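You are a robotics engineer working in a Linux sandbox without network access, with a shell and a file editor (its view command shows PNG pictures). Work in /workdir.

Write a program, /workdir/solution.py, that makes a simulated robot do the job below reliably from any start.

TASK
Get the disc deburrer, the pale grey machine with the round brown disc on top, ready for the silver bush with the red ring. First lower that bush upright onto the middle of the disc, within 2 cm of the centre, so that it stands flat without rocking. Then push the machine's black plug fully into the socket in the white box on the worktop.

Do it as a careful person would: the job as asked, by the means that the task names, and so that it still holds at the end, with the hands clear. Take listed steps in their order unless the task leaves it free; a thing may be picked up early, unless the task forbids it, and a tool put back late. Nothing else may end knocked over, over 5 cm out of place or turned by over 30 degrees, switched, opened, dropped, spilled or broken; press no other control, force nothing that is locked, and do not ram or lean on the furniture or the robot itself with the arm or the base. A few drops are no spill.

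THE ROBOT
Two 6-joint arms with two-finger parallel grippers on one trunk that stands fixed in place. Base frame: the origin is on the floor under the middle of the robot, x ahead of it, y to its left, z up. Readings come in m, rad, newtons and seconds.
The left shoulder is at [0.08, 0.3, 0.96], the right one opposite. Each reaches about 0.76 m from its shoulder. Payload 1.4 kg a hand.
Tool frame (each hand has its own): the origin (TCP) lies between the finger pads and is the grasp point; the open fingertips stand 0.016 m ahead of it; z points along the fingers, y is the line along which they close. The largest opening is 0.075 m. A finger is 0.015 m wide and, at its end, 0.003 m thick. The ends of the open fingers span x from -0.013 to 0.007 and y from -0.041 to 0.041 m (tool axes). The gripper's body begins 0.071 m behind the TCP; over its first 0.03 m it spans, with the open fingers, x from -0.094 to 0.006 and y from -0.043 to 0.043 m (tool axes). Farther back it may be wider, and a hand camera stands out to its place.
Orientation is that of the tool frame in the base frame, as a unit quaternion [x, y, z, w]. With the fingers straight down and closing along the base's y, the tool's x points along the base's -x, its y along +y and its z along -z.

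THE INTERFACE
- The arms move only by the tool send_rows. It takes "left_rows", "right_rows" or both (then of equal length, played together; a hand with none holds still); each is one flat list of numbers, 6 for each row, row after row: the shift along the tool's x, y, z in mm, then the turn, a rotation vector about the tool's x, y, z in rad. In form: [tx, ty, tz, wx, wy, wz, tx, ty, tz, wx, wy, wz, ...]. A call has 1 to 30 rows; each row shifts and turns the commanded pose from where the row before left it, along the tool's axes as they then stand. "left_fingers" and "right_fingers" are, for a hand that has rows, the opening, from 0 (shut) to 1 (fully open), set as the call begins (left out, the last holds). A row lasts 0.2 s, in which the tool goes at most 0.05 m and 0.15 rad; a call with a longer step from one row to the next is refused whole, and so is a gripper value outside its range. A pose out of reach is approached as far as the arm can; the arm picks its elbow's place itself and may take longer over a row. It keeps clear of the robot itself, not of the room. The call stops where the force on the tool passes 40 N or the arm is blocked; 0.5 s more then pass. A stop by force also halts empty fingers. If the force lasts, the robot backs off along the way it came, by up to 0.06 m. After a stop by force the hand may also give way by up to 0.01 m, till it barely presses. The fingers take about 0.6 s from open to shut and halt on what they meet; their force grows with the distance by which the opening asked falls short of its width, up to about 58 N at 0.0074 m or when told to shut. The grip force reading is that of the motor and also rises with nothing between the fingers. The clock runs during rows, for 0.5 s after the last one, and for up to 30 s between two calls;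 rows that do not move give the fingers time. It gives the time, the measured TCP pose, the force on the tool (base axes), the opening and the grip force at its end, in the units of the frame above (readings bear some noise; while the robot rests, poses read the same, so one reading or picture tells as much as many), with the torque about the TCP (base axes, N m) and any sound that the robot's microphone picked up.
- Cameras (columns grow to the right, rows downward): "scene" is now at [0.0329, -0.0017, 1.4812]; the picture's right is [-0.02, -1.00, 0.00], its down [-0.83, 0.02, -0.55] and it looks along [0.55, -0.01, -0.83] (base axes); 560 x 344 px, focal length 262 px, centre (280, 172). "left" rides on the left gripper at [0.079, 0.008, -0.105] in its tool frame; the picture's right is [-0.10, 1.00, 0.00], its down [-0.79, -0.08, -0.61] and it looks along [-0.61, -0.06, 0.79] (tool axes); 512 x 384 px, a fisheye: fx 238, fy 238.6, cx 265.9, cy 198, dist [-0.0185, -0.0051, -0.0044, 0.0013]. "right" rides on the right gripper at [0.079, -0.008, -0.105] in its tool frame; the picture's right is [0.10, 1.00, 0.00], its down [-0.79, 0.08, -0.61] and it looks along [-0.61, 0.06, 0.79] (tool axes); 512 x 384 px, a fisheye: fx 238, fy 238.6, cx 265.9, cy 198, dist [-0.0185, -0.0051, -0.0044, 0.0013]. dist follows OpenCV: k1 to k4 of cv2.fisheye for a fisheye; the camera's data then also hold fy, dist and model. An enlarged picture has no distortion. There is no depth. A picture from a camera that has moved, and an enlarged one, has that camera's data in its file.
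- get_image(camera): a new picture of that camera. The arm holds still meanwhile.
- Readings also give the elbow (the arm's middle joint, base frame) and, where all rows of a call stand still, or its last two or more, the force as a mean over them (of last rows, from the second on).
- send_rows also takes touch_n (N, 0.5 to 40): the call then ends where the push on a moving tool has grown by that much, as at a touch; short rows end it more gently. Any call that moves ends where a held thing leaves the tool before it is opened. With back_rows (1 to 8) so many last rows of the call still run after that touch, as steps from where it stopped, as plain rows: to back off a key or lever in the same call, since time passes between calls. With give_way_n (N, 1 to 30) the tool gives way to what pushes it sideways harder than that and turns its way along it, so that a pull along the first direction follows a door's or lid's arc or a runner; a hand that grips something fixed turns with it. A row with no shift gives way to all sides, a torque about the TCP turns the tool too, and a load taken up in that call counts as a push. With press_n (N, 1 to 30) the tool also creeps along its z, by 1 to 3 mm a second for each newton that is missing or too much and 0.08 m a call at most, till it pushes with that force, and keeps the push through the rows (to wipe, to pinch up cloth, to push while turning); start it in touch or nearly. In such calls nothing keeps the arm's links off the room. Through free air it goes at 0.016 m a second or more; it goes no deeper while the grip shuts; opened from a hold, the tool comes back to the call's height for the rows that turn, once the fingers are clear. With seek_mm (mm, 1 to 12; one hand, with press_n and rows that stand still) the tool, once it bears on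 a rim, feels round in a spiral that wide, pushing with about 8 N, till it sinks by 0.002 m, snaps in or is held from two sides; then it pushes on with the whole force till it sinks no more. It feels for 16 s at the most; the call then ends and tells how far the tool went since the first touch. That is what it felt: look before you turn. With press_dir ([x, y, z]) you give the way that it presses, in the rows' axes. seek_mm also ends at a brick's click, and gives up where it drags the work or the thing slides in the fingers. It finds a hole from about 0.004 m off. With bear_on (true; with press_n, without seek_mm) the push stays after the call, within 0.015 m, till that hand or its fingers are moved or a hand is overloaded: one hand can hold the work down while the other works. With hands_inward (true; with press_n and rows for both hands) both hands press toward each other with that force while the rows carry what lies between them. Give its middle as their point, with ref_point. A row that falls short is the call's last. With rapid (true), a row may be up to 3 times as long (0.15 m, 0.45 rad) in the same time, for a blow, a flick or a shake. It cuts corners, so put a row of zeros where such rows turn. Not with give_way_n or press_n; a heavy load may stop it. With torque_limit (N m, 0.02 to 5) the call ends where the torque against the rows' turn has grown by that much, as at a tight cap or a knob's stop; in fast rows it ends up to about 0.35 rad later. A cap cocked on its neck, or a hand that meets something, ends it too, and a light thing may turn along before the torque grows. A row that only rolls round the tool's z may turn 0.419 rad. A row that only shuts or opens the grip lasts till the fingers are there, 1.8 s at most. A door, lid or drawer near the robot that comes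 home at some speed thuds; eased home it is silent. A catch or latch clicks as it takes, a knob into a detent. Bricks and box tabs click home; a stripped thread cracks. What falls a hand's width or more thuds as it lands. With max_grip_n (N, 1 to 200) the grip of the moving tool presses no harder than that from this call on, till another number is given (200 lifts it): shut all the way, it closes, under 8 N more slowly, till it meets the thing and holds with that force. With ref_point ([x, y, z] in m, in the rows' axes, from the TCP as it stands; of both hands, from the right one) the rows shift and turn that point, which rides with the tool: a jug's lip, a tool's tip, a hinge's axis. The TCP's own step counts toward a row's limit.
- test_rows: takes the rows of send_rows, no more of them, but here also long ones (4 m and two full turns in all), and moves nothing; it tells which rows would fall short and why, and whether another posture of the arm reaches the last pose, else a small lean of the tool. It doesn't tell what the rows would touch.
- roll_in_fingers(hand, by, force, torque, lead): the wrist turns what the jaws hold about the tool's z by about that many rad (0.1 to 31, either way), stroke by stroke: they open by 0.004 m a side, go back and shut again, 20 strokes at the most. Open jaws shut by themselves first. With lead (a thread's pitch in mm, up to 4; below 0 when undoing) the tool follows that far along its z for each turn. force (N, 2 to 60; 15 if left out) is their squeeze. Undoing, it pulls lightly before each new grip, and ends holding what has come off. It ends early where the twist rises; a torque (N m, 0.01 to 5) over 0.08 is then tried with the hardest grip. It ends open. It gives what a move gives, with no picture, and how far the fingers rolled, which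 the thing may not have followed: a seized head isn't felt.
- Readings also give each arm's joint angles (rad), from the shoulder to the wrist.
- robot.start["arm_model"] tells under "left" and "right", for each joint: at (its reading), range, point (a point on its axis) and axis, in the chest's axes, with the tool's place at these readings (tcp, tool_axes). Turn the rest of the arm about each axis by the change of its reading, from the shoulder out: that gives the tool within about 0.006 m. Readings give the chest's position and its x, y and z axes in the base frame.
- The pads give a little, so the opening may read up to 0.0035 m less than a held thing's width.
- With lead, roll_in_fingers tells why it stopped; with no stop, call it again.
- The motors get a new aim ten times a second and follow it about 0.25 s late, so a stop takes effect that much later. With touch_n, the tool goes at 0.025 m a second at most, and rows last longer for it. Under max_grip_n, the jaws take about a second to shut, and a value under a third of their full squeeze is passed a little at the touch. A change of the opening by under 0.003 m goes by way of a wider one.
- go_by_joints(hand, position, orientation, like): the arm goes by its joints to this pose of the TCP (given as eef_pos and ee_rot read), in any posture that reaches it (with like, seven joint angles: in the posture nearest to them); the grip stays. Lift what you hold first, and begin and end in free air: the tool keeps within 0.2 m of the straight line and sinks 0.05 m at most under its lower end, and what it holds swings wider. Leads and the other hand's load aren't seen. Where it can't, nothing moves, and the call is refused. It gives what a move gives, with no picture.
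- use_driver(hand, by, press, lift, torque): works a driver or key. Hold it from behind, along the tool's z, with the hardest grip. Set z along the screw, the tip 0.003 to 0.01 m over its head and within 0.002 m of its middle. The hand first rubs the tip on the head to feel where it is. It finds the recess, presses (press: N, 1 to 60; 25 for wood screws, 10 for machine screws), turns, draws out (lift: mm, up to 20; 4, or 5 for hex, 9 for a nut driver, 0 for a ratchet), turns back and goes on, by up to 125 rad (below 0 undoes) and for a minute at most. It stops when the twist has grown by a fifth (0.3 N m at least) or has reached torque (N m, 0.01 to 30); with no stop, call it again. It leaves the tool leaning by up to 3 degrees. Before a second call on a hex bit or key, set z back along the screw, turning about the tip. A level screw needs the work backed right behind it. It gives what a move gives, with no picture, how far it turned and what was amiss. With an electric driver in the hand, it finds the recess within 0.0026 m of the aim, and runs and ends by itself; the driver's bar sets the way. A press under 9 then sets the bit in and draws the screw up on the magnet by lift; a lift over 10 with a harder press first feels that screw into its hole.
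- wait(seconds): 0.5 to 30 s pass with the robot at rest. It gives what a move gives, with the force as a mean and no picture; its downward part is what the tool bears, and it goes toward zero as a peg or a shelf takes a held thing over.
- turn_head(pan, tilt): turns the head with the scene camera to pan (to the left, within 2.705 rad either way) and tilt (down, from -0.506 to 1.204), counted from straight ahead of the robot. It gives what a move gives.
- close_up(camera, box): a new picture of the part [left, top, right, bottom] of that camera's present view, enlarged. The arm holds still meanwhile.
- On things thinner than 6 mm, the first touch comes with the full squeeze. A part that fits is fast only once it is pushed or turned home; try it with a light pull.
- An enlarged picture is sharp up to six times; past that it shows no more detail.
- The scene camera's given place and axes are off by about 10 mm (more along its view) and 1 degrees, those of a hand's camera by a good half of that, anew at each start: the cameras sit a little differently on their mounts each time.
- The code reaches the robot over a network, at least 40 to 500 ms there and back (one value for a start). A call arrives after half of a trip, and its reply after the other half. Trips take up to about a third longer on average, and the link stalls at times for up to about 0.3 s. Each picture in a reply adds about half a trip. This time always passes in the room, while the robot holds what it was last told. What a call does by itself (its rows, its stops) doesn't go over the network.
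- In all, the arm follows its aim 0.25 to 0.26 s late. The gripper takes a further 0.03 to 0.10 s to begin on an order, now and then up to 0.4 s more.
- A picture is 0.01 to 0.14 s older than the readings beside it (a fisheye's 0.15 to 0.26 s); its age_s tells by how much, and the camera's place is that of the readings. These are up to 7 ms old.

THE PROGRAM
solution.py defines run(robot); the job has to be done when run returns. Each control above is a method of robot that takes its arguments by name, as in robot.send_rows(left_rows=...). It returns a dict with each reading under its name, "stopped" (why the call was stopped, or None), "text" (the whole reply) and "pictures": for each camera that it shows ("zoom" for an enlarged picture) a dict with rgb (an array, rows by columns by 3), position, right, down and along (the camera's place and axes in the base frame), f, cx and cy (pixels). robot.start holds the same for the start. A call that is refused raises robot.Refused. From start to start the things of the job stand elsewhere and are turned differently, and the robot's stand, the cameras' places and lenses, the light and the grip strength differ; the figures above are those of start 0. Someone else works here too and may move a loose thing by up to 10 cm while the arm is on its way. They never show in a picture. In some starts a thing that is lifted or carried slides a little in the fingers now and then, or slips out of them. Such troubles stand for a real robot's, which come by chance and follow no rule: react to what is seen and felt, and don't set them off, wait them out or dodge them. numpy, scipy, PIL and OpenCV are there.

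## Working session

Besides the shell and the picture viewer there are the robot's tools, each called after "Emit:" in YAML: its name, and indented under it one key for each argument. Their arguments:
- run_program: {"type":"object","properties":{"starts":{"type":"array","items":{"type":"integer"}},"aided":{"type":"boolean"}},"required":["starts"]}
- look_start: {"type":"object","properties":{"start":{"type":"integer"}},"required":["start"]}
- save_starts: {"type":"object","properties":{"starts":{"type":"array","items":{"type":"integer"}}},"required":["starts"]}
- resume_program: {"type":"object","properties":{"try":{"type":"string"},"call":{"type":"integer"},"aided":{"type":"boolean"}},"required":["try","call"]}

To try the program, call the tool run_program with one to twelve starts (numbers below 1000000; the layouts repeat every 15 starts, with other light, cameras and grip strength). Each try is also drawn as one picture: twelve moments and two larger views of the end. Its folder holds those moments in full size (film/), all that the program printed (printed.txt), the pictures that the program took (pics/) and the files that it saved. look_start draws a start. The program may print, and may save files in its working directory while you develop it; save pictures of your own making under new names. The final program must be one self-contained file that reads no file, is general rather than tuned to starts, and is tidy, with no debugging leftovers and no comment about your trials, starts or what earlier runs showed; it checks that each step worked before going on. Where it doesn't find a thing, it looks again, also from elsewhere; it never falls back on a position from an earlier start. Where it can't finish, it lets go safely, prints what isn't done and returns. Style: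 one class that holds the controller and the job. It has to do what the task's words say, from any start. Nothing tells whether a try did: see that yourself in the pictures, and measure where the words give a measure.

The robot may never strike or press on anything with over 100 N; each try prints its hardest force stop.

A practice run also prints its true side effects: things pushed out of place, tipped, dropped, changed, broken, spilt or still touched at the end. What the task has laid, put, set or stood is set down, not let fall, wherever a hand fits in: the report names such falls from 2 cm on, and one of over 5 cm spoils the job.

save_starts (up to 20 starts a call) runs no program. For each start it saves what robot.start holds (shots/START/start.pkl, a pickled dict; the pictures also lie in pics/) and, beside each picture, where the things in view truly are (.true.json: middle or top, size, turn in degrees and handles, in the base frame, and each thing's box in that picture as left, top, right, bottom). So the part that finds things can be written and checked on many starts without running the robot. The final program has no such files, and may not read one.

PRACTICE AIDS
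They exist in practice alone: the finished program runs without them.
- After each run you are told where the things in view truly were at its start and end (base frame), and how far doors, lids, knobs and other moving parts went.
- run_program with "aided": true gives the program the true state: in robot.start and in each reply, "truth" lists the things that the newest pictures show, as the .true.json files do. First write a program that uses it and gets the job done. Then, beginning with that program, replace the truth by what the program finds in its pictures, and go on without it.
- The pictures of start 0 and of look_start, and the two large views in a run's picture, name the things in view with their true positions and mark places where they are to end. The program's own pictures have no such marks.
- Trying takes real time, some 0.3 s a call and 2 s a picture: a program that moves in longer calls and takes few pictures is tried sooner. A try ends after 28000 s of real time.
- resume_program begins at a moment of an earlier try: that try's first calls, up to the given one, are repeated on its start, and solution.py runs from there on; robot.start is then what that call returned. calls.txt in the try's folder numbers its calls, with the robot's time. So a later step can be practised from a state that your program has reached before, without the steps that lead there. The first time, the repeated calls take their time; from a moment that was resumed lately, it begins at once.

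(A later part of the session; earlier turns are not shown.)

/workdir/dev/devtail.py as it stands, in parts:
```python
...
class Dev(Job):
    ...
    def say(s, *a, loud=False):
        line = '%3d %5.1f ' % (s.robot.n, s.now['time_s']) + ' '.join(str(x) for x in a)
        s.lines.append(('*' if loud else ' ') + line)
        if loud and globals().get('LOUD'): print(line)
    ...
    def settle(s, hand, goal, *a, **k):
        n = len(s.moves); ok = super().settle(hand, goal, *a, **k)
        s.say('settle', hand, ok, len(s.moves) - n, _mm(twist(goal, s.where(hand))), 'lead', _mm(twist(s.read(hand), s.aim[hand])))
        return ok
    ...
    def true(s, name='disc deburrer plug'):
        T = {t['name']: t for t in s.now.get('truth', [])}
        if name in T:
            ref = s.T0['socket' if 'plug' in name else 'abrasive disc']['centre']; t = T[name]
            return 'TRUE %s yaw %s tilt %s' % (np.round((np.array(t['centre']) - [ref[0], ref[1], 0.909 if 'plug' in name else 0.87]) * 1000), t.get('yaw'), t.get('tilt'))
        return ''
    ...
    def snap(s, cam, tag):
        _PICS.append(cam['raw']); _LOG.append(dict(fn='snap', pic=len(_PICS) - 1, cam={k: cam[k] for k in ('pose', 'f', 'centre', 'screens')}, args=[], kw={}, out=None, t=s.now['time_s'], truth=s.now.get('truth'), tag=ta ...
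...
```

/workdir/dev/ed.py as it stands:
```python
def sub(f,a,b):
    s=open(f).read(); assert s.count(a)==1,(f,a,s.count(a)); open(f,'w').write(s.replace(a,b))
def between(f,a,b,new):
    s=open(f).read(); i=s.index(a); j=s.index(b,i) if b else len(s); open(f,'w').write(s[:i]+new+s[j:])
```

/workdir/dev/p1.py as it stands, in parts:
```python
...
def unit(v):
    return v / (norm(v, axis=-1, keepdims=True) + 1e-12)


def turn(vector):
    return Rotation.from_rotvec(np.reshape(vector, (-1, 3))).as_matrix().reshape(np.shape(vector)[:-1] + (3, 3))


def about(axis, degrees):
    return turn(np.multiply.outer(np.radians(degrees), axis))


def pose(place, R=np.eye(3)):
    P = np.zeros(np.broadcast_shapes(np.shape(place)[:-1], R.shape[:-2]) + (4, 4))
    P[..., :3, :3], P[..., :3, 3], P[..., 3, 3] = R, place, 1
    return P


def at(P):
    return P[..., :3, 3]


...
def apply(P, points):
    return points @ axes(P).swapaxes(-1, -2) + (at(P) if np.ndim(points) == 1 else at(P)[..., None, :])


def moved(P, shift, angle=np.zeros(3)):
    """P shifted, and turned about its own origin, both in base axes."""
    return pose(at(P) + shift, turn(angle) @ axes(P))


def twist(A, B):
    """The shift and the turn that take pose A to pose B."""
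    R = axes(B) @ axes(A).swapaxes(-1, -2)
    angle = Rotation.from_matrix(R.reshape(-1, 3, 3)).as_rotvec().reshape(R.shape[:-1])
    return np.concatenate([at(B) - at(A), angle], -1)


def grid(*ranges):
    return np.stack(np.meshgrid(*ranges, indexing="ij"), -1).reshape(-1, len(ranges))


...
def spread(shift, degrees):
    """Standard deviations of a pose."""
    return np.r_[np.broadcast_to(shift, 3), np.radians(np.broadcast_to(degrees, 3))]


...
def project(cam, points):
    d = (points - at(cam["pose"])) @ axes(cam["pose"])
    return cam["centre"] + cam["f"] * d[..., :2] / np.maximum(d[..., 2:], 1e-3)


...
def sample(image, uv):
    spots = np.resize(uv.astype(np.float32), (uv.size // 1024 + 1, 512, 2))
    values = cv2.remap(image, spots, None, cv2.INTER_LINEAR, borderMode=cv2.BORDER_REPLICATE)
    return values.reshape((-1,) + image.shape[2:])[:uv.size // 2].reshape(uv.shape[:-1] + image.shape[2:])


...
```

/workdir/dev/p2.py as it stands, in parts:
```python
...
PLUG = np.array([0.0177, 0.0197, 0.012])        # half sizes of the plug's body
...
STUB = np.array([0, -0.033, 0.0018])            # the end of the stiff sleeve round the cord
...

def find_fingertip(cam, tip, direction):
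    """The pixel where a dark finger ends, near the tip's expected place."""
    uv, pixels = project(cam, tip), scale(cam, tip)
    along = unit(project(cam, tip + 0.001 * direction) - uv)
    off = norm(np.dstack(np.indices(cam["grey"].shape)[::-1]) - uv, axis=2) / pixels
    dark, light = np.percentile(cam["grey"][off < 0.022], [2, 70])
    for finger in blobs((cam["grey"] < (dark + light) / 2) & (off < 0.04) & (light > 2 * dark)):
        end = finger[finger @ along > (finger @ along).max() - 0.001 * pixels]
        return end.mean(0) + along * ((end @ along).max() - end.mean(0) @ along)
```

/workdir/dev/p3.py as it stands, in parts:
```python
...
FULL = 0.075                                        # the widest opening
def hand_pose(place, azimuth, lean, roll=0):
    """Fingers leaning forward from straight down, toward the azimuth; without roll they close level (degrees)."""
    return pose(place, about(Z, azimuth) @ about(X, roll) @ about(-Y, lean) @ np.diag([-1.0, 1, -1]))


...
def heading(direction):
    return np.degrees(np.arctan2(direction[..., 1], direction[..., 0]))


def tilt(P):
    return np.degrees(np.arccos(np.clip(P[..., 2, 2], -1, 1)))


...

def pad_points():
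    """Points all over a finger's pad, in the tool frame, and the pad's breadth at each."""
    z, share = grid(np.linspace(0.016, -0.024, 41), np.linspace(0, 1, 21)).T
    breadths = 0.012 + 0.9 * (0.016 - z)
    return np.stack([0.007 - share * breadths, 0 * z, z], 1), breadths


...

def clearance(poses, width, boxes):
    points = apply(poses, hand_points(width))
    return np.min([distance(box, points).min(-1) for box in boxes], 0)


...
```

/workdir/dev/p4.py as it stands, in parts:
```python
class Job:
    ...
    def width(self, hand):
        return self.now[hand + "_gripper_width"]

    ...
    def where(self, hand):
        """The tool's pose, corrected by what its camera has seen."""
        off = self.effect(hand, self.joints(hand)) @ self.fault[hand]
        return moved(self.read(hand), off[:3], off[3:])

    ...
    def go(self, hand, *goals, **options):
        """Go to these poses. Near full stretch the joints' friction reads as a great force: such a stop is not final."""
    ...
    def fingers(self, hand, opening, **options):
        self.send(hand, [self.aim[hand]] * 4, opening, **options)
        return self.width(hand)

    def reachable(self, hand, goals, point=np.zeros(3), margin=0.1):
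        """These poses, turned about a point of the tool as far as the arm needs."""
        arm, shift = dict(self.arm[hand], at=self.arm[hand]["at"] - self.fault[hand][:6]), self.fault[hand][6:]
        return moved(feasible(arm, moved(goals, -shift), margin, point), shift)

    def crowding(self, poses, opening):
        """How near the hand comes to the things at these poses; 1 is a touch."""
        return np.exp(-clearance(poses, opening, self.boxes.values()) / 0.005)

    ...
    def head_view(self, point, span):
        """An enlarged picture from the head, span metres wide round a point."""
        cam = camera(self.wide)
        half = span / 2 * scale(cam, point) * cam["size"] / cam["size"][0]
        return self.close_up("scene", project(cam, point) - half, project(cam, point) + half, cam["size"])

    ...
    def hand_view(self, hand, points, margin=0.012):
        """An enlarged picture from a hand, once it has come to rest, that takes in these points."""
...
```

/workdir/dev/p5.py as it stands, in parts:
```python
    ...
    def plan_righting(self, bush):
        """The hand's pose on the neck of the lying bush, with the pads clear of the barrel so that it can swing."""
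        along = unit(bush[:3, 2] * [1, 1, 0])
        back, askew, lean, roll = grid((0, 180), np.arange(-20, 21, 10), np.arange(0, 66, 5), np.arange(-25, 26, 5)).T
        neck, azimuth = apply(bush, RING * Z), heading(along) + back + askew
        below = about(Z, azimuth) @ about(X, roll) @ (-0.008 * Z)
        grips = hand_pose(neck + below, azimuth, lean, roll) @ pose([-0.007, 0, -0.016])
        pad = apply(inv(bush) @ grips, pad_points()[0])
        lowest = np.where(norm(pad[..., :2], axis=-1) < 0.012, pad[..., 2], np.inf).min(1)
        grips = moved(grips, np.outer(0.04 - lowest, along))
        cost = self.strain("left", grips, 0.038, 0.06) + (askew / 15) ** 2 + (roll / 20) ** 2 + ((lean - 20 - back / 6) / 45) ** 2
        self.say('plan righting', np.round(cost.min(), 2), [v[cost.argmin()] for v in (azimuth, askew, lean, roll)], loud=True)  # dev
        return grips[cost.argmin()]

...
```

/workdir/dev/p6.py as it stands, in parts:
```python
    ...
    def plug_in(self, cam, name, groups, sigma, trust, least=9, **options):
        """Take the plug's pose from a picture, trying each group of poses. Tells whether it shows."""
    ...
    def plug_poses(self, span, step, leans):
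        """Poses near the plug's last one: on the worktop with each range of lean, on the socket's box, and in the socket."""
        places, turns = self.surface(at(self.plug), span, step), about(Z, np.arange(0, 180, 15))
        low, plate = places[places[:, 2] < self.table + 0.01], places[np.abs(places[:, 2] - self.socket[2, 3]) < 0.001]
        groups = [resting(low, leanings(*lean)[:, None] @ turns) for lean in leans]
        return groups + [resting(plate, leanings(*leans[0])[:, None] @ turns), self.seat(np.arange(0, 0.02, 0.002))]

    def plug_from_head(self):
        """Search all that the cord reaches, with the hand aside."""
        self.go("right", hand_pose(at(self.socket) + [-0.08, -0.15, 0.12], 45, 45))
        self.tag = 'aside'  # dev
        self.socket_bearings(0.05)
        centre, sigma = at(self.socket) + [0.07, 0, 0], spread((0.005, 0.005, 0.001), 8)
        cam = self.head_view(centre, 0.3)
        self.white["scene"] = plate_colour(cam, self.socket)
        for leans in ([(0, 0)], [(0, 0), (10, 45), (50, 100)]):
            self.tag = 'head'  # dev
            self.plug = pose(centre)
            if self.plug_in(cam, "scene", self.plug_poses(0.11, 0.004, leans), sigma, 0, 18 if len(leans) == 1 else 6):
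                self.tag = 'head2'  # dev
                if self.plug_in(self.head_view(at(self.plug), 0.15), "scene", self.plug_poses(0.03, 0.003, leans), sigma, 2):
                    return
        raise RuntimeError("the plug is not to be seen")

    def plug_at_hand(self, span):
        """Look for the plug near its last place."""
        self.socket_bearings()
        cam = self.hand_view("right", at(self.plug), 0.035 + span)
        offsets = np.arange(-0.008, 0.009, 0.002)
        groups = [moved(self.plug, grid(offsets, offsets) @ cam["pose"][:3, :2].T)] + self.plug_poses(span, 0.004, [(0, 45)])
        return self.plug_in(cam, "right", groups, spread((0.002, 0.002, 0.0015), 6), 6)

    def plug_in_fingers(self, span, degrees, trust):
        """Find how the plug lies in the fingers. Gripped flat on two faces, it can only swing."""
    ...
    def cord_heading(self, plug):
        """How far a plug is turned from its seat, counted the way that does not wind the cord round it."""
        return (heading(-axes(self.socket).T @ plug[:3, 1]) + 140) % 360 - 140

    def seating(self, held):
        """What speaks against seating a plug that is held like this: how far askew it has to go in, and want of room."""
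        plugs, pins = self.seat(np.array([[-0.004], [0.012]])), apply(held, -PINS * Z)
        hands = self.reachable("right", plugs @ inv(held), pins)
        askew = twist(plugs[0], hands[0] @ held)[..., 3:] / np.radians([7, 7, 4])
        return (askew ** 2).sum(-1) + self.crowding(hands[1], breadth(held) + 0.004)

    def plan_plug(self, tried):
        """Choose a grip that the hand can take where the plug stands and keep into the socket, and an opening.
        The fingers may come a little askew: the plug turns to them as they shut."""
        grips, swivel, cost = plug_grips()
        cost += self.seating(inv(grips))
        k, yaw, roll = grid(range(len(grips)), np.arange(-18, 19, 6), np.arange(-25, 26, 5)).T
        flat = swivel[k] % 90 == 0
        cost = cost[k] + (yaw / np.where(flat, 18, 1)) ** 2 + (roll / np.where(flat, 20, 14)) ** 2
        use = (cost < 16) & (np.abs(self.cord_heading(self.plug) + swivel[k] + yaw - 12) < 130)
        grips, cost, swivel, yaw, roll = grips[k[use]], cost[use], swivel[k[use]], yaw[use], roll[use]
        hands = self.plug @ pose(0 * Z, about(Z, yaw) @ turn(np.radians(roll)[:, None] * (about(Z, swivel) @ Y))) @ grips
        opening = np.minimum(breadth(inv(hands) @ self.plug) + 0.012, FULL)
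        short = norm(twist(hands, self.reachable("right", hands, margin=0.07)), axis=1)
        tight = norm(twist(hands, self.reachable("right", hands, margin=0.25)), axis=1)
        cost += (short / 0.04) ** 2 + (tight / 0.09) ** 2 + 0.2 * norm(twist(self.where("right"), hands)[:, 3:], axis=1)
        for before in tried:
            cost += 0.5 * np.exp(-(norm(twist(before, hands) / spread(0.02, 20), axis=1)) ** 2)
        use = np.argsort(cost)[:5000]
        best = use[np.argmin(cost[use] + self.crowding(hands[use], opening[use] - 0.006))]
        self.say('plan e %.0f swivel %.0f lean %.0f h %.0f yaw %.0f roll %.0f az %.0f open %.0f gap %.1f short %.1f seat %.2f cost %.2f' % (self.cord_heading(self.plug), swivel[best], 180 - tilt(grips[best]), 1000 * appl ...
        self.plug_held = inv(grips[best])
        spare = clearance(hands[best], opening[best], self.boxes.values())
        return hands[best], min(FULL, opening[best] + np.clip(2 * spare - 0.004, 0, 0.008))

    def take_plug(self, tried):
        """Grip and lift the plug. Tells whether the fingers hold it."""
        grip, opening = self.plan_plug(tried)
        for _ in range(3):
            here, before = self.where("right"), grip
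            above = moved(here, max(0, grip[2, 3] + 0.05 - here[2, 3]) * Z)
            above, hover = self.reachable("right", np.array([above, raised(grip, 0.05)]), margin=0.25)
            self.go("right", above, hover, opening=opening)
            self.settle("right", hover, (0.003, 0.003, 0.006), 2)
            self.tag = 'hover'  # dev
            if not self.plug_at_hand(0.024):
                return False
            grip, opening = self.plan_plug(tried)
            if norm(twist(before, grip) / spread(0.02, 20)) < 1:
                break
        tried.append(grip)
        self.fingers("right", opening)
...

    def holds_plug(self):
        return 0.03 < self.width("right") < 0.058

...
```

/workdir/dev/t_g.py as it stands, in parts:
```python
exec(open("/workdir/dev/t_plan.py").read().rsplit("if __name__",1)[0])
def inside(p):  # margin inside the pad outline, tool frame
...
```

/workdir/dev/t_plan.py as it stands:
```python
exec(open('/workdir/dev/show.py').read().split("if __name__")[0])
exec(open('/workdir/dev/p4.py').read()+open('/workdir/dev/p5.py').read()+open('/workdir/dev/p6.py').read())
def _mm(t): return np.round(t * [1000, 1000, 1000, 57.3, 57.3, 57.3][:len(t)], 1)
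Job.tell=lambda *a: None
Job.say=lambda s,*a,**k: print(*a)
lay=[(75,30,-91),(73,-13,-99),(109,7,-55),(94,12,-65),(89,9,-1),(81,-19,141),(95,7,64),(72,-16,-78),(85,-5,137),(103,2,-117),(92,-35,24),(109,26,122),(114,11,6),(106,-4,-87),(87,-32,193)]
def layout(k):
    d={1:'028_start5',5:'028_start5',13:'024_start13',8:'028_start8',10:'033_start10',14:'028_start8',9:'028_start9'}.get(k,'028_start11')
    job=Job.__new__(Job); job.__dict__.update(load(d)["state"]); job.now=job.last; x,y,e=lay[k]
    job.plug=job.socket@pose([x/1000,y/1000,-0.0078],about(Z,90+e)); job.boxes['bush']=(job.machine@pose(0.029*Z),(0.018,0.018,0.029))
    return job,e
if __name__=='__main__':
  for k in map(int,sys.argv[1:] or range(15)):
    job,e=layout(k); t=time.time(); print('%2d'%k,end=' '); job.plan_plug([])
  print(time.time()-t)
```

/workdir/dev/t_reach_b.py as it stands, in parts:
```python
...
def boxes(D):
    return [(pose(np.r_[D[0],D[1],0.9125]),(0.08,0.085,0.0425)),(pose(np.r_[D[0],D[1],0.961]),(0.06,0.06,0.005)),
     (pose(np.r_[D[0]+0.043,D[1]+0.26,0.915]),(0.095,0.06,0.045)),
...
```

```bash
cd /workdir/dev; export OMP_NUM_THREADS=1; mkdir -p old/v68; cp p?.py old/v68/; python3 - <<'E'
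from ed import *
between('p3.py','def pad_points():','def clearance(','''def on_pad(points):
    """How far points, given in the tool frame, lie inside the outline of the pads."""
    x, z = 0.007 - points[..., 0], 0.016 - points[..., 2]
    return np.minimum(np.minimum(x, z), (0.012 + 0.9 * z - x) / np.hypot(1, 0.9))


def plug_grips(draped):
    """Ways to hold the plug: on its flanks, over a diagonal, or on its ends beside the sleeve. Where the cord folds
    back over the top (draped: to which side), it must not come between the fingers, and the sleeve's end is free to grip.
    Gives the hand's poses in the plug's frame, its turn from the cord's heading, and what speaks against each."""
    body = PLUG * grid(*[np.linspace(-1, 1, 11)] * 3)
    sleeve = (STUB + np.outer((0, 0.004, 0.008), Y)[:, None] + 0.0053 * about(Y, np.arange(0, 360, 30)) @ X).reshape(-1, 3)
    cord = grid([0.019 * draped], np.linspace(-0.02, -0.008, 4), (0, 0.012))
    kinds = [(0, 0, False)] + [(side * swivel, drawback, tip) for side in (1, -1) for swivel, drawback, tip in (
        (35, 1.3, False), (41, 0.9, False), (48, 0.7, False), (53, 0.8, False), (58, 1.1, False), (90, 0, False),
        (62, 1.3, True), (66, 1.0, True)) if (draped if tip else side != -draped)]
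    lean, depth, ahead = np.meshgrid(np.arange(-15, 66, 5), np.arange(0.002, 0.015, 0.003), np.arange(-30, 21) / 1000, indexing="ij")
    grips = []
    for swivel, drawback, tip in kinds:
        forth, across = about(Z, swivel) @ -Y, about(Z, swivel) @ X
        solid, spared = (np.vstack([body, sleeve]), cord) if tip else (body, np.vstack([sleeve, cord]))
        low, high = (solid @ across).min(), (solid @ across).max()
        ends = ahead[..., None] * forth - depth[..., None] * Z + (low + high) / 2 * across
        hands = hand_pose(ends, swivel - 90, lean) @ pose([-0.007, 0, -0.016])
        cost = drawback + (depth / 0.03) ** 2 + ((lean - 35) / np.where(lean > 35, 24, 60)) ** 2
        for touched in (solid[solid @ across < low + 0.0005], solid[solid @ across > high - 0.0005]):
            inside = on_pad(apply(inv(hands), touched))
            share = (1 / (1 + np.exp((0.002 - inside) / 0.001))).mean(-1)
            cost += 3 * np.exp(-inside.max(-1) / 0.002) + 0.008 / (share + 0.02) ** 2
        in_way = spared[(spared @ across < low + 0.001) | (spared @ across > high - 0.001)]
        cost += 1.5 * np.exp(on_pad(apply(inv(hands), in_way)).max(-1, initial=-1) / 0.0015)
        best = cost == cost.min(-1, keepdims=True)
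        grips.append((hands[best], np.full(best.sum(), swivel), cost[best]))
    return [np.concatenate(part) for part in zip(*grips)]


def breadth(held):
    """The opening that just takes in a plug at this pose in the tool frame."""
    return 2 * (np.abs(held[..., 1, :3]) @ PLUG + np.abs(held[..., 1, 3]))


''')
sub('p5.py','''        pad = apply(inv(bush) @ grips, pad_points()[0])
''','''        pad = grid(np.linspace(-0.045, 0.007, 53), [0], np.linspace(-0.024, 0.016, 41))
        pad = apply(inv(bush) @ grips, pad[on_pad(pad) > -0.0005])
''')
sub('p2.py','''def find_fingertip(''','''def draped_side(cam, plug):
    """The side (1 or -1, else 0) on which the cord shows as a dark band across the plug's top."""
    x, y = np.linspace(0.004, 0.012, 5), np.linspace(-0.013, -0.005, 5)
    front, *corners = [np.log(sample(cam["grey"], project(cam, apply(plug, grid(xs, ys, [PLUG[2]])))))
                       for xs, ys in ((np.r_[-x, x], -y), (x, y), (-x, y))]
    dark = np.median(front) - np.percentile(corners, 15, axis=1)
    return int(np.sign(dark[0] - dark[1])) if dark.max() > 0.4 else 0


def find_fingertip(''')
sub('p6.py','''                if self.plug_in(self.head_view(at(self.plug), 0.15), "scene", self.plug_poses(0.03, 0.003, leans), sigma, 2):
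                    return''','''                near = self.head_view(at(self.plug), 0.15)
                if self.plug_in(near, "scene", self.plug_poses(0.03, 0.003, leans), sigma, 2):
                    self.draped = draped_side(near, self.plug)
                    return''')
between('p6.py','    def plan_plug(self, tried):','    def holds_plug(self):','''    def plan_plug(self, tried):
        """Choose a grip that the hand can take where the plug stands and keep into the socket, an opening and a way in.
        The fingers may come a little askew: the plug turns to them as they shut."""
        grips, swivel, cost = plug_grips(self.draped)
        cost += self.seating(inv(grips))
        k, yaw, roll = grid(range(len(grips)), np.arange(-18, 19, 6), np.arange(-20, 21, 5)).T
        flat = swivel[k] % 90 == 0
        cost = cost[k] + (yaw / np.where(flat, 18, 1)) ** 2 + (roll / np.where(flat, 18, 12)) ** 2
        use = (cost < 12) & (np.abs(self.cord_heading(self.plug) + swivel[k] + yaw - 12) < 130)
        grips, cost, swivel, yaw, roll = grips[k[use]], cost[use], swivel[k[use]], yaw[use], roll[use]
        hands = self.plug @ pose(0 * Z, about(Z, yaw) @ turn(np.radians(roll)[:, None] * (about(Z, swivel) @ Y))) @ grips
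        short = norm(twist(hands, self.reachable("right", hands, margin=0.07)), axis=1)
        tight = norm(twist(hands, self.reachable("right", hands, margin=0.25)), axis=1)
        cost += (short / 0.04) ** 2 + (tight / 0.09) ** 2 + 0.2 * norm(twist(self.where("right"), hands)[:, 3:], axis=1)
        for before in tried:
            cost += 0.5 * np.exp(-(norm(twist(before, hands) / spread(0.02, 20), axis=1)) ** 2)
        use, spare = np.argsort(cost)[:2000], np.arange(0.007, 0.021, 0.003)
        openings = np.minimum(breadth(inv(hands[use]) @ self.plug)[:, None] + spare, FULL)
        total = cost[use, None] + self.crowding(hands[use, None], openings) + 2 * np.exp(-spare / 0.005)
        best, opening = use[total.min(1).argmin()], openings.flat[total.argmin()]
        slants = np.linspace(0, 0.6, 7)
        ways = unit(Z - hands[best, :3, 1] * hands[best, 2, 1]) + np.outer(slants, np.cross(Z, hands[best, :3, 1]))
        path = moved(hands[best], np.arange(0.01, 0.07, 0.01)[:, None, None] * ways)
        self.way_in = ways[np.argmin(self.crowding(path, opening).sum(0) + slants)]
        self.say('plan e %.0f swivel %.0f lean %.0f h %.0f yaw %.0f roll %.0f az %.0f open %.0f slant %.1f gap %.1f short %.1f seat %.2f cost %.2f' % (self.cord_heading(self.plug), swivel[best], (180 - tilt(grips[best])) * np.sign(-grips[best][2, 0]), 1000 * apply(grips[best], np.array([0.007, 0, 0.016]))[2], yaw[best], roll[best], (heading(hands[best, :3, 1]) + 90) % 360 - 180, opening * 1000, norm(self.way_in[:2]), 1000 * clearance(hands[best], opening, self.boxes.values()), np.degrees(short[best]), self.seating(inv(grips[best])[None])[0], total.min()), _mm(at(grips[best])), len(cost), loud=True)  # dev
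        self.plug_held = inv(grips[best])
        return hands[best], opening

    def before(self, grip, way, margin):
        """The pose so far short of a grip on the plug."""
        return self.reachable("right", moved(grip, way * self.way_in), margin=margin)

    def take_plug(self, tried):
        """Grip and lift the plug. Tells whether the fingers hold it."""
        grip, opening = self.plan_plug(tried)
        for _ in range(3):
            here, planned, hover = self.where("right"), grip, self.before(grip, 0.05, 0.25)
            above = moved(here, max(0, hover[2, 3] - here[2, 3]) * Z)
            self.go("right", self.reachable("right", above, margin=0.25), hover, opening=opening)
            self.settle("right", hover, (0.003, 0.003, 0.006), 2)
            self.tag = 'hover'  # dev
            if not self.plug_at_hand(0.024):
                return False
            grip, opening = self.plan_plug(tried)
            if norm(twist(planned, grip) / spread(0.02, 20)) < 1:
                break
        tried.append(grip)
        self.fingers("right", opening)
        self.settle("right", self.before(grip, 0.025, 0.18), (0.002, 0.002, 0.004), 3)
        self.plug_stood = self.plug
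        self.tag = 'low'  # dev
        if self.plug_at_hand(0.008) and norm(twist(self.plug_stood, self.plug) / spread(0.01, 15)) > 1:
            return False
        grip = moved(grip, at(self.plug) - at(self.plug_stood))
        self.settle("right", self.before(grip, 0.012, 0.1), (0.0015, 0.0015, 0.004), 4)
        self.settle("right", self.before(grip, 0, 0.05), (0.0015, 0.0015, 0.002), 4)
        self.say('at', _mm(at(self.where("right")) - at(grip)), self.true(), loud=True); self.snap(self.hand_view("right", at(self.plug), 0.05), 'at')  # dev
        if norm(at(self.where("right")) - at(grip)) > 0.006:
            return False
        misfit = self.fingers("right", 0) - breadth(self.plug_held)
        self.say('width %.1f for %.1f' % (1000 * self.width("right"), 1000 * breadth(self.plug_held)), self.true(), loud=True)  # dev
        if not (self.holds_plug() and (abs(misfit) < 0.003 or self.draped)):
            return False
        self.tag = 'lifted'  # dev
        self.go("right", self.before(grip, 0.05, 0.2), speed=0.06)
        self.plug_in_fingers(0.012, 30, 3)
        return self.holds_plug()

''')
sub('p6.py','0.03 < self.width("right") < 0.058','0.03 < self.width("right") < 0.061')
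sub('t_plan.py',"    return job,e","    job.draped={8:-1,14:-1,11:1}.get(k,0)\n    return job,e")
E
time python3 t_plan.py 2>&1 | cut -c1-150
```

```text
 0 plan e -91 swivel 90 lean 35 h -8 yaw 12 roll -15 az 10 open 61 slant 0.3 gap 1.6 short 0.0 seat 0.19 cost 3.38 [-22.4   0.    9.1] 13481
 1 plan e -99 swivel 90 lean 50 h -2 yaw 0 roll 5 az -9 open 60 slant 0.1 gap 4.6 short 0.0 seat 2.72 cost 5.00 [-21.8   0.   13.6] 10635
 2 plan e -55 swivel 90 lean 40 h -8 yaw 0 roll 0 az 34 open 58 slant 0.0 gap 15.0 short 0.0 seat 0.13 cost 1.29 [-22.9   0.    8.8] 17168
 3 plan e -65 swivel 90 lean 35 h -8 yaw 0 roll 0 az 24 open 58 slant 0.0 gap 8.0 short 0.0 seat 0.19 cost 1.44 [-22.4   0.    9.1] 16425
 4 plan e -1 swivel 0 lean 35 h -8 yaw 0 roll -10 az -2 open 55 slant 0.2 gap 9.8 short 0.0 seat 0.11 cost 1.25 [-0.  -0.6  9.1] 20678
 5 plan e 141 swivel -58 lean 60 h -5 yaw 0 roll 20 az 83 open 67 slant 0.3 gap -7.1 short 3.3 seat 2.76 cost 16.41 [6.2 3.9 9.1] 7527
 6 plan e 64 swivel 0 lean 45 h -8 yaw 0 roll 5 az 63 open 56 slant 0.1 gap 7.4 short 0.0 seat 0.11 cost 1.00 [-0.   6.4  8.3] 16088
 7 plan e -78 swivel 90 lean 35 h -2 yaw 0 roll 0 az 11 open 58 slant 0.0 gap 22.7 short 0.0 seat 0.20 cost 1.66 [ 9.6 -0.  15.1] 14195
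 8 plan e 137 swivel 0 lean 5 h -5 yaw -6 roll 10 az 132 open 59 slant 0.2 gap 8.5 short 0.4 seat 0.06 cost 1.91 [ 0.  16.4 11.5] 11273
 9 plan e -117 swivel 90 lean 35 h -2 yaw 6 roll -10 az -21 open 65 slant 0.2 gap 5.4 short 0.0 seat 0.67 cost 2.91 [ 9.6 -0.  15.1] 11877
10 plan e 24 swivel 0 lean 35 h -8 yaw 0 roll 0 az 25 open 54 slant 0.0 gap 21.1 short 0.0 seat 0.11 cost 0.63 [-0.  -0.6  9.1] 21994
11 plan e 122 swivel -62 lean 55 h -5 yaw 0 roll 0 az 59 open 67 slant 0.6 gap -1.3 short 0.0 seat 1.40 cost 5.21 [-2.1 -4.4  9.9] 6290
12 plan e 6 swivel 0 lean 40 h -8 yaw 6 roll -5 az 11 open 57 slant 0.1 gap 10.7 short 0.0 seat 0.11 cost 1.10 [-0.   6.9  8.8] 20678
13 plan e -87 swivel 90 lean 40 h -8 yaw 0 roll -5 az 3 open 60 slant 0.1 gap 19.3 short 0.0 seat 2.73 cost 3.96 [-22.9   0.    8.8] 12381
14 plan e 193 swivel -90 lean 0 h -5 yaw 0 roll 10 az 104 open 56 slant 0.2 gap 7.0 short 0.0 seat 0.06 cost 2.19 [22.  0. 11.] 6168
2.2710578441619873
real	0m48.507s
user	0m44.948s
sys	0m3.427s
```

```bash
cd /workdir/dev; wc -l p*.py devtail.py exp5.py; cat mk.sh; cat exp5.py; cat devtail.py; cat p1.py
```

```text
  256 p1.py
  251 p2.py
  148 p3.py
  259 p4.py
  172 p5.py
  314 p6.py
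   63 pinch.py
   95 devtail.py
    2 exp5.py
 1560 total
#!/bin/bash
# usage: mk.sh < "def main(job)" : dev build
cd /workdir/dev; cat p1.py p2.py p3.py p4.py $(ls p5.py p6.py 2>/dev/null) devtail.py - > /workdir/solution.py; python3 -m py_compile /workdir/solution.py
def main(job):
    job.work()


# ================= dev only
import pickle as _pk, time as _tm
np.set_printoptions(precision=1, suppress=True, linewidth=170)
_LOG = []
BUSH = 'red-ringed short bush'
_PICS = []
def _mm(t): return np.round(t * [1000, 1000, 1000, 57.3, 57.3, 57.3][:len(t)], 1)
_camera = camera
def camera(p):
    c = _camera(p); c['raw'] = p['rgb']; return c
_fit = fit
def _logged(name):
    f = globals()[name]
    def g(cam, *a, **k):
        r = f(cam, *a, **k)
        if not any(cam['raw'] is p for p in _PICS): _PICS.append(cam['raw'])
        _LOG.append(dict(fn=name, pic=[cam['raw'] is p for p in _PICS].index(True), cam={k: cam[k] for k in ('pose', 'f', 'centre', 'screens')},
                         args=[x if not (isinstance(x, np.ndarray) and x.size > 200000) else None for x in a], kw=k, out=r, t=_JOB[0].now['time_s'], truth=_JOB[0].now.get('truth'), tag=_JOB[0].tag))
        return r
    globals()[name] = g
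for _n in ('find_socket', 'find_machine', 'find_bush', 'find_plug', 'find_held_plug'):
    if _n in globals(): _logged(_n)
_JOB = [None]
class Dev(Job):
    tag = ''
    def __init__(s, robot):
        _JOB[0] = s; s.lines = []; s.moves = []; super().__init__(robot)
    def say(s, *a, loud=False):
        line = '%3d %5.1f ' % (s.robot.n, s.now['time_s']) + ' '.join(str(x) for x in a)
        s.lines.append(('*' if loud else ' ') + line)
        if loud and globals().get('LOUD'): print(line)
    def send(s, hand, aims, opening=None, **o):
        ok = super().send(hand, aims, opening, **o)
        s.moves.append((hand, s.aim[hand], s.read(hand), s.where(hand), s.joints(hand), s.now[hand + '_ft_force'], s.width(hand), s.now['time_s']))
        if not ok or 'hear' in s.now['text'] or 'sound' in s.now['text']: s.say('SEND', hand, ok, str(s.now['stopped'])[:85], [l[:90] for l in s.now['text'].split('\n') if 'reach' in l or 'sound' in l or 'hear' in l], loud=True)
        return ok
    def settle(s, hand, goal, *a, **k):
        n = len(s.moves); ok = super().settle(hand, goal, *a, **k)
        s.say('settle', hand, ok, len(s.moves) - n, _mm(twist(goal, s.where(hand))), 'lead', _mm(twist(s.read(hand), s.aim[hand])))
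        return ok
    def bearings(s, hand, cam, finder, known, least):
        b = s.where(hand); ok = super().bearings(hand, cam, finder, known, least)
        s.say('bearings', hand, ok is not None, '%.2f %.2f' % (_LOG[-1]['out']['score'], _LOG[-1]['out']['shown']), _mm(twist(b, s.where(hand))))
        return ok
    def tell(s, found, tag=None):
        if found['score']:
            P = found['pose']
            s.say('plug %s %.2f %.2f w%.0f' % (tag or s.tag, found['score'], found['shown'], found.get('worth', 0)), _mm(apply(P, -0.0103 * Z) - at(s.socket)), 'yaw %.0f tilt %.0f' % (heading(P[:3, 0]), tilt(P)), s.true())
    def true(s, name='disc deburrer plug'):
        T = {t['name']: t for t in s.now.get('truth', [])}
        if name in T:
            ref = s.T0['socket' if 'plug' in name else 'abrasive disc']['centre']; t = T[name]
            return 'TRUE %s yaw %s tilt %s' % (np.round((np.array(t['centre']) - [ref[0], ref[1], 0.909 if 'plug' in name else 0.87]) * 1000), t.get('yaw'), t.get('tilt'))
        return ''
    def close_up(s, name, low, high, size):
        low, high = np.clip(low, 0, size - 20), np.clip(high, 20, size)
        r = s.robot.close_up(camera=name, box=[int(v) for v in np.r_[low, np.maximum(high, low + 20)]])
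        if 'truth' in r: s.now['truth'] = r['truth']
        return camera(r['pictures']['zoom'])
    def snap(s, cam, tag):
        _PICS.append(cam['raw']); _LOG.append(dict(fn='snap', pic=len(_PICS) - 1, cam={k: cam[k] for k in ('pose', 'f', 'centre', 'screens')}, args=[], kw={}, out=None, t=s.now['time_s'], truth=s.now.get('truth'), tag=tag))
    def dump(s):
        state = {k: v for k, v in s.__dict__.items() if k not in ('robot', 'now')}
        _pk.dump(dict(log=_LOG, pics=_PICS, state=state), open('log.pkl', 'wb'))
        open('lines.txt', 'w').write('\n'.join(s.lines) + '\n')
import copy as _cp
class _Counted:
    def __init__(s, robot): s.r = robot; s.n = 0; s.start = robot.start; s.Refused = robot.Refused; s.shots = {}
    def __getattr__(s, name):
        f = getattr(s.r, name)
        def g(**k):
            if _JOB[0] is not None:
                s.shots[s.n] = _cp.deepcopy({k: v for k, v in _JOB[0].__dict__.items() if k not in ('robot', 'now', 'lines', 'moves', 'wide', 'fisheye', 'calibrate', 'plan_plug', 'holds_plug')})
            s.n += 1
            return f(**k)
        return g
def run(robot):
    robot = _Counted(robot)
    if 'RESUME' in globals():
        old = _pk.load(open('/workdir/runs/%s/log.pkl' % RESUME[0], 'rb'))
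        job = Dev.__new__(Dev); job.__dict__.update(old['state']); job.__dict__.update(old['state'].get('shots', {}).get(RESUME[1], {}))
        job.robot, job.now, job.lines, job.moves = robot, dict(old['state'].get('last', {}), **robot.start), [], []; _JOB[0] = job; job.shots = None; job.last = None
        robot.n = RESUME[1]
    else:
        job = Dev(robot)
        job.T0 = {t['name']: t for t in robot.start.get('truth', [])}
    try:
        main(job)
    except RuntimeError as e:
        job.say('GAVE UP', e, loud=True); print(e)
    finally:
        job.shots = robot.shots; job.last = {k: v for k, v in job.now.items() if k != 'pictures'}
        job.dump()
"""Stand the red-ringed bush on the deburrer's disc, then push the deburrer's plug into its socket."""
import itertools

import cv2
import numpy as np
from numpy.linalg import inv, norm
from scipy.spatial import ConvexHull
from scipy.spatial.transform import Rotation

X, Y, Z = np.eye(3)
DARK, BRIGHT, EITHER, LINE, RED = 1, -1, 0, 2, 3    # what an outline's inside is like; LINE is a thin dark line
NOTHING = dict(pose=None, score=0.0, shown=0.0, length=0.0)


# ---------------------------------------------------------------- geometry (poses are 4 x 4; all of it broadcasts)

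def unit(v):
    return v / (norm(v, axis=-1, keepdims=True) + 1e-12)


def turn(vector):
    return Rotation.from_rotvec(np.reshape(vector, (-1, 3))).as_matrix().reshape(np.shape(vector)[:-1] + (3, 3))


def about(axis, degrees):
    return turn(np.multiply.outer(np.radians(degrees), axis))


def pose(place, R=np.eye(3)):
    P = np.zeros(np.broadcast_shapes(np.shape(place)[:-1], R.shape[:-2]) + (4, 4))
    P[..., :3, :3], P[..., :3, 3], P[..., 3, 3] = R, place, 1
    return P


def at(P):
    return P[..., :3, 3]


def axes(P):
    return P[..., :3, :3]


def apply(P, points):
    return points @ axes(P).swapaxes(-1, -2) + (at(P) if np.ndim(points) == 1 else at(P)[..., None, :])


def moved(P, shift, angle=np.zeros(3)):
    """P shifted, and turned about its own origin, both in base axes."""
    return pose(at(P) + shift, turn(angle) @ axes(P))


def twist(A, B):
    """The shift and the turn that take pose A to pose B."""
    R = axes(B) @ axes(A).swapaxes(-1, -2)
    angle = Rotation.from_matrix(R.reshape(-1, 3, 3)).as_rotvec().reshape(R.shape[:-1])
    return np.concatenate([at(B) - at(A), angle], -1)


def grid(*ranges):
    return np.stack(np.meshgrid(*ranges, indexing="ij"), -1).reshape(-1, len(ranges))


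def cuboid(P, half):
    """The planes round a box: a point p is inside where planes @ (p, 1) < 0."""
    normals = np.vstack([axes(P).T, -axes(P).T])
    return np.c_[normals, -normals @ at(P) - np.tile(half, 2)]


def shades(planes, eye, points, margin=0.0):
    """Whether the solid inside these planes lies between the eye and the points."""
    a, b = [p @ planes[:, :3].T + planes[:, 3] - margin for p in (eye[..., None, :], points)]
    share = a / (a - b + 1e-12)
    near, far = np.where(a > b, share, -np.inf).max(-1), np.where(a < b, share, np.inf).min(-1)
    return (near < far) & (near < 1) & (far > 0)


def distance(box, points):
    """Signed distance of points from a box."""
    d = np.abs(apply(inv(box[0]), points)) - box[1]
    return norm(np.maximum(d, 0), axis=-1) + np.minimum(d.max(-1), 0)


def spread(shift, degrees):
    """Standard deviations of a pose."""
    return np.r_[np.broadcast_to(shift, 3), np.radians(np.broadcast_to(degrees, 3))]


# ---------------------------------------------------------------- pictures

def camera(picture):
    rgb = cv2.GaussianBlur(picture["rgb"].astype(np.float32), (0, 0), 0.9)
    R = Rotation.from_matrix(np.array([picture[k] for k in ("right", "down", "along")]).T).as_matrix()
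    return dict(pose=pose(picture["position"], R), f=picture["f"], centre=np.array([picture["cx"], picture["cy"]]),
                size=np.array(rgb.shape[1::-1]), rgb=rgb, grey=rgb.mean(2) + 12, screens=[],
                red=(rgb[..., 0] - rgb[..., 1:].max(2)) / (rgb[..., 0] + 25))


def project(cam, points):
    d = (points - at(cam["pose"])) @ axes(cam["pose"])
    return cam["centre"] + cam["f"] * d[..., :2] / np.maximum(d[..., 2:], 1e-3)


def ray(cam, uv):
    d = (uv - cam["centre"]) / cam["f"]
    return unit(np.concatenate([d, np.ones_like(d[..., :1])], -1)) @ axes(cam["pose"]).T


def on_level(cam, uv, z):
    d = ray(cam, uv)
    return at(cam["pose"]) + d * (z - cam["pose"][2, 3]) / d[..., 2:]


def scale(cam, point):
    """Pixels to the metre at a point."""
    return cam["f"] / np.maximum((point - at(cam["pose"])) @ cam["pose"][:3, 2], 1e-3)


def sightline(cam, P):
    """The covariance of a place taken from one picture, which is unsure along the line of sight."""
    line = unit(at(P) - at(cam["pose"]))
    return 0.0008 ** 2 * np.eye(3) + 0.005 ** 2 * np.outer(line, line)


def within(cam, uv, margin=3):
    return ((uv > margin) & (uv < cam["size"] - 1 - margin)).all(-1)


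def sample(image, uv):
    spots = np.resize(uv.astype(np.float32), (uv.size // 1024 + 1, 512, 2))
    values = cv2.remap(image, spots, None, cv2.INTER_LINEAR, borderMode=cv2.BORDER_REPLICATE)
    return values.reshape((-1,) + image.shape[2:])[:uv.size // 2].reshape(uv.shape[:-1] + image.shape[2:])


# ---------------------------------------------------------------- outlines
# An outline has one row for each point: place, tangent, outward direction, kind and weight, in the thing's frame.

def outline(points, tangent, outward, kind, weight=1.0):
    parts = [np.broadcast_to(v, points.shape) for v in (points, tangent, outward)]
    return np.concatenate(parts + [np.broadcast_to(v, points.shape[:-1])[..., None] for v in (kind, weight)], -1)


def joined(*parts):
    lead = np.broadcast_shapes(*[p.shape[:-2] for p in parts])
    return np.concatenate([np.broadcast_to(p, lead + p.shape[-2:]) for p in parts], -2)


def circle(centre, radius, n, kind, axis=Z):
    out = about(axis, np.arange(n) * 360 / n) @ X
    return outline(centre + radius * out, np.cross(axis, out), out, kind)


def rod(eye, start, end, radius, n, kind):
    """The two flanks of a cylinder."""
    along = unit(end - start)
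    side = unit(np.cross(along, start - eye))[..., None, :]
    return joined(*[outline(np.linspace(start, end, n) + radius * out, along, out, kind) for out in (side, -side)])


def block(eye, centre, half, radius, n, kind):
    """The silhouette of a box with rounded edges."""
    inner, parts = np.array(half) - radius, []
    for k, sa, sb in itertools.product(range(3), (1, -1), (1, -1)):
        e, a, b = np.roll(np.eye(3), -k, 0) * [[1], [sa], [sb]]
        middle, count = centre + inner * (a + b), max(2, round(n * inner[k] / inner.max()))
        flanks = rod(eye, middle - inner * e, middle + inner * e, radius, count, kind)
        flanks = np.where((flanks[..., :1, 6:9] @ (a + b) > 0)[..., None], flanks[..., :count, :], flanks[..., count:, :])
        flanks[..., 10] = (flanks[..., 6:9] @ a >= 0) & (flanks[..., 6:9] @ b >= 0)
        parts.append(flanks)
    return joined(*parts)


def seen_as(cam, shape, P):
    """A thing's outline at pose P: points, pixels, pixel normals, their change with a shift, kinds and weights."""
    eye = at(cam["pose"])
    rows = shape(apply(inv(P), eye))
    points, R = apply(P, rows[..., :3]), axes(P).swapaxes(-1, -2)
    plane = np.cross(rows[..., 3:6] @ R, points - eye)
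    plane *= np.sign((plane * (rows[..., 6:9] @ R)).sum(-1, keepdims=True) + 1e-15)
    normal = plane @ cam["pose"][:3, :2]
    gain = plane / (norm(normal, axis=-1, keepdims=True) + 1e-12) * scale(cam, points)[..., None]
    uv = project(cam, points)
    shown = within(cam, uv)
    for screen in cam["screens"]:
        shown &= ~shades(screen, eye, points, 0.0015)
    weight = rows[..., 10] * norm(plane, axis=-1) / norm(points - eye, axis=-1)
    return points, uv, unit(normal), gain, rows[..., 9], weight * shown, weight


def nearest_edges(cam, uv, normal, kind, reach, width, weak=0.015):
    """For each point, the way along its normal to the best edge of its kind, and that edge's strength (0 to 1)."""
    s = np.arange(-2 * (reach + width + 1), 2 * (reach + width + 1) + 1) / 2
    spots = uv[:, None] + s[:, None] * normal[:, None]
    side = 1.5 * normal[:, None, ::-1] * (1, -1)
    grey, red = [sum(sample(cam[key], spots + k * side) for k in (-1, 0, 1)) / 3 for key in ("grey", "red")]
    level = np.where(kind[:, None] == RED, -red, grey / grey.mean(1, keepdims=True))
    slope = np.roll(level, -2, 1) - np.roll(level, 2, 1)
    left, right = np.roll(level, 2 * width, 1), np.roll(level, -2 * width, 1)
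    dip = 1.5 * (np.minimum(left, right) - level)
    r = np.select([kind[:, None] == LINE, kind[:, None] == EITHER], [dip, np.abs(slope)], np.sign(kind)[:, None] * slope)
    before, after = np.roll(r, 1, 1), np.roll(r, -1, 1)
    peak = (r >= before) & (r > after) & (r > weak) & (np.abs(s) <= reach)
    merit = peak * r / (np.abs(r) + 4 * weak) * np.exp(-(s / reach) ** 2)
    best = np.arange(len(uv)), merit.argmax(1)
    a, b, c = before[best], r[best], after[best]
    way = s[best[1]] + np.clip(0.25 * (a - c) / np.minimum(a - 2 * b + c, -1e-9), -0.25, 0.25)
    return way, peak[best] * b / (np.abs(b) + 2 * weak)


def fit(cam, shape, P, sigma, reach=0.005, prior=None, swell=0.00005):
    """Draw an outline onto the picture's edges, from pose P on, held to the prior pose by the deviations sigma.
    Light and blur may make the whole outline swell or shrink by about so much."""
    prior, hold = P if prior is None else prior, np.diag(np.full(7, swell ** -2.0))
    hold[:6, :6] = np.diag(sigma ** -2.0) if sigma.ndim == 1 else inv(sigma @ sigma.T)
    pixels, swollen = scale(cam, at(P)), 0.0
    for span in np.ceil(np.geomspace(max(2, reach * pixels), 2, 7)).astype(int):
        points, uv, normal, gain, kind, weight, whole = seen_as(cam, shape, P)
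        use, outer = weight > 0, pixels * np.isin(kind, (EITHER, DARK))[:, None]
        if use.sum() < 8:
            return NOTHING
        uv = uv + swollen * outer * normal
        way, strength = nearest_edges(cam, uv[use], normal[use], kind[use], span, max(2, round(0.0007 * pixels)))
        J, x = np.hstack([gain, np.cross(points - at(P), gain), outer])[use], np.zeros(7)
        for width in np.geomspace(span, max(0.8, span / 5), 6):
            w = weight[use] * strength / (1 + ((way - J @ x) / width) ** 2) ** 2 / max(1, span / 3) ** 2 / 2
            info = J.T @ (w[:, None] * J)
            x = np.linalg.solve(info + hold, J.T @ (w * way) + hold @ np.r_[twist(P, prior), -swollen])
        P, swollen = moved(P, x[:3], x[3:6]), swollen + x[6]
    met = strength * np.exp(-((way - J @ x) / max(1.5, 0.0005 * pixels)) ** 2)
    return dict(pose=P, score=np.average(met, weights=weight[use]), shown=weight.sum() / whole.sum(),
                length=weight.sum(), info=info[:6, :6], swollen=swollen)


def merit(found):
    return (found["score"] - 0.35) * found["length"]


def likeliest(cam, shape, poses, count, blur=0.0009, boost=1):
    """Of many poses, some unlike ones whose outlines run best along the picture's edges."""
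    pixels = np.median(scale(cam, at(poses)))
    soft = cv2.GaussianBlur(np.log(cam["grey"]), (0, 0), blur * pixels)
    slopes = np.dstack(np.gradient(soft)[::-1]) * blur * pixels
    scores = []
    for part in np.array_split(poses, len(poses) // 2000 + 1):
        _, uv, normal, _, kind, weight, _ = seen_as(cam, shape, part)
        slope = sample(slopes, uv)
        size = norm(slope, axis=-1)
        cosine = (slope * normal).sum(-1) / (size + 1e-9)
        met = np.where((np.abs(kind) == 1) & (kind * cosine < 0), 0, cosine ** 8) * size / (size + 0.04)
        scores.append(((met - 0.1) * weight).sum(-1))
    left, chosen = poses[np.argsort(-np.concatenate(scores) * boost)[:2000]], []
    while len(left) and len(chosen) < count:
        chosen.append(left[0])
        away = twist(left[0], left)
        along = away[:, :3] @ unit(at(left[0]) - at(cam["pose"]))
        left = left[norm(away / spread(0.0035, 18), axis=1) ** 2 - 0.9 * (along / 0.0035) ** 2 > 1]
    return chosen
```

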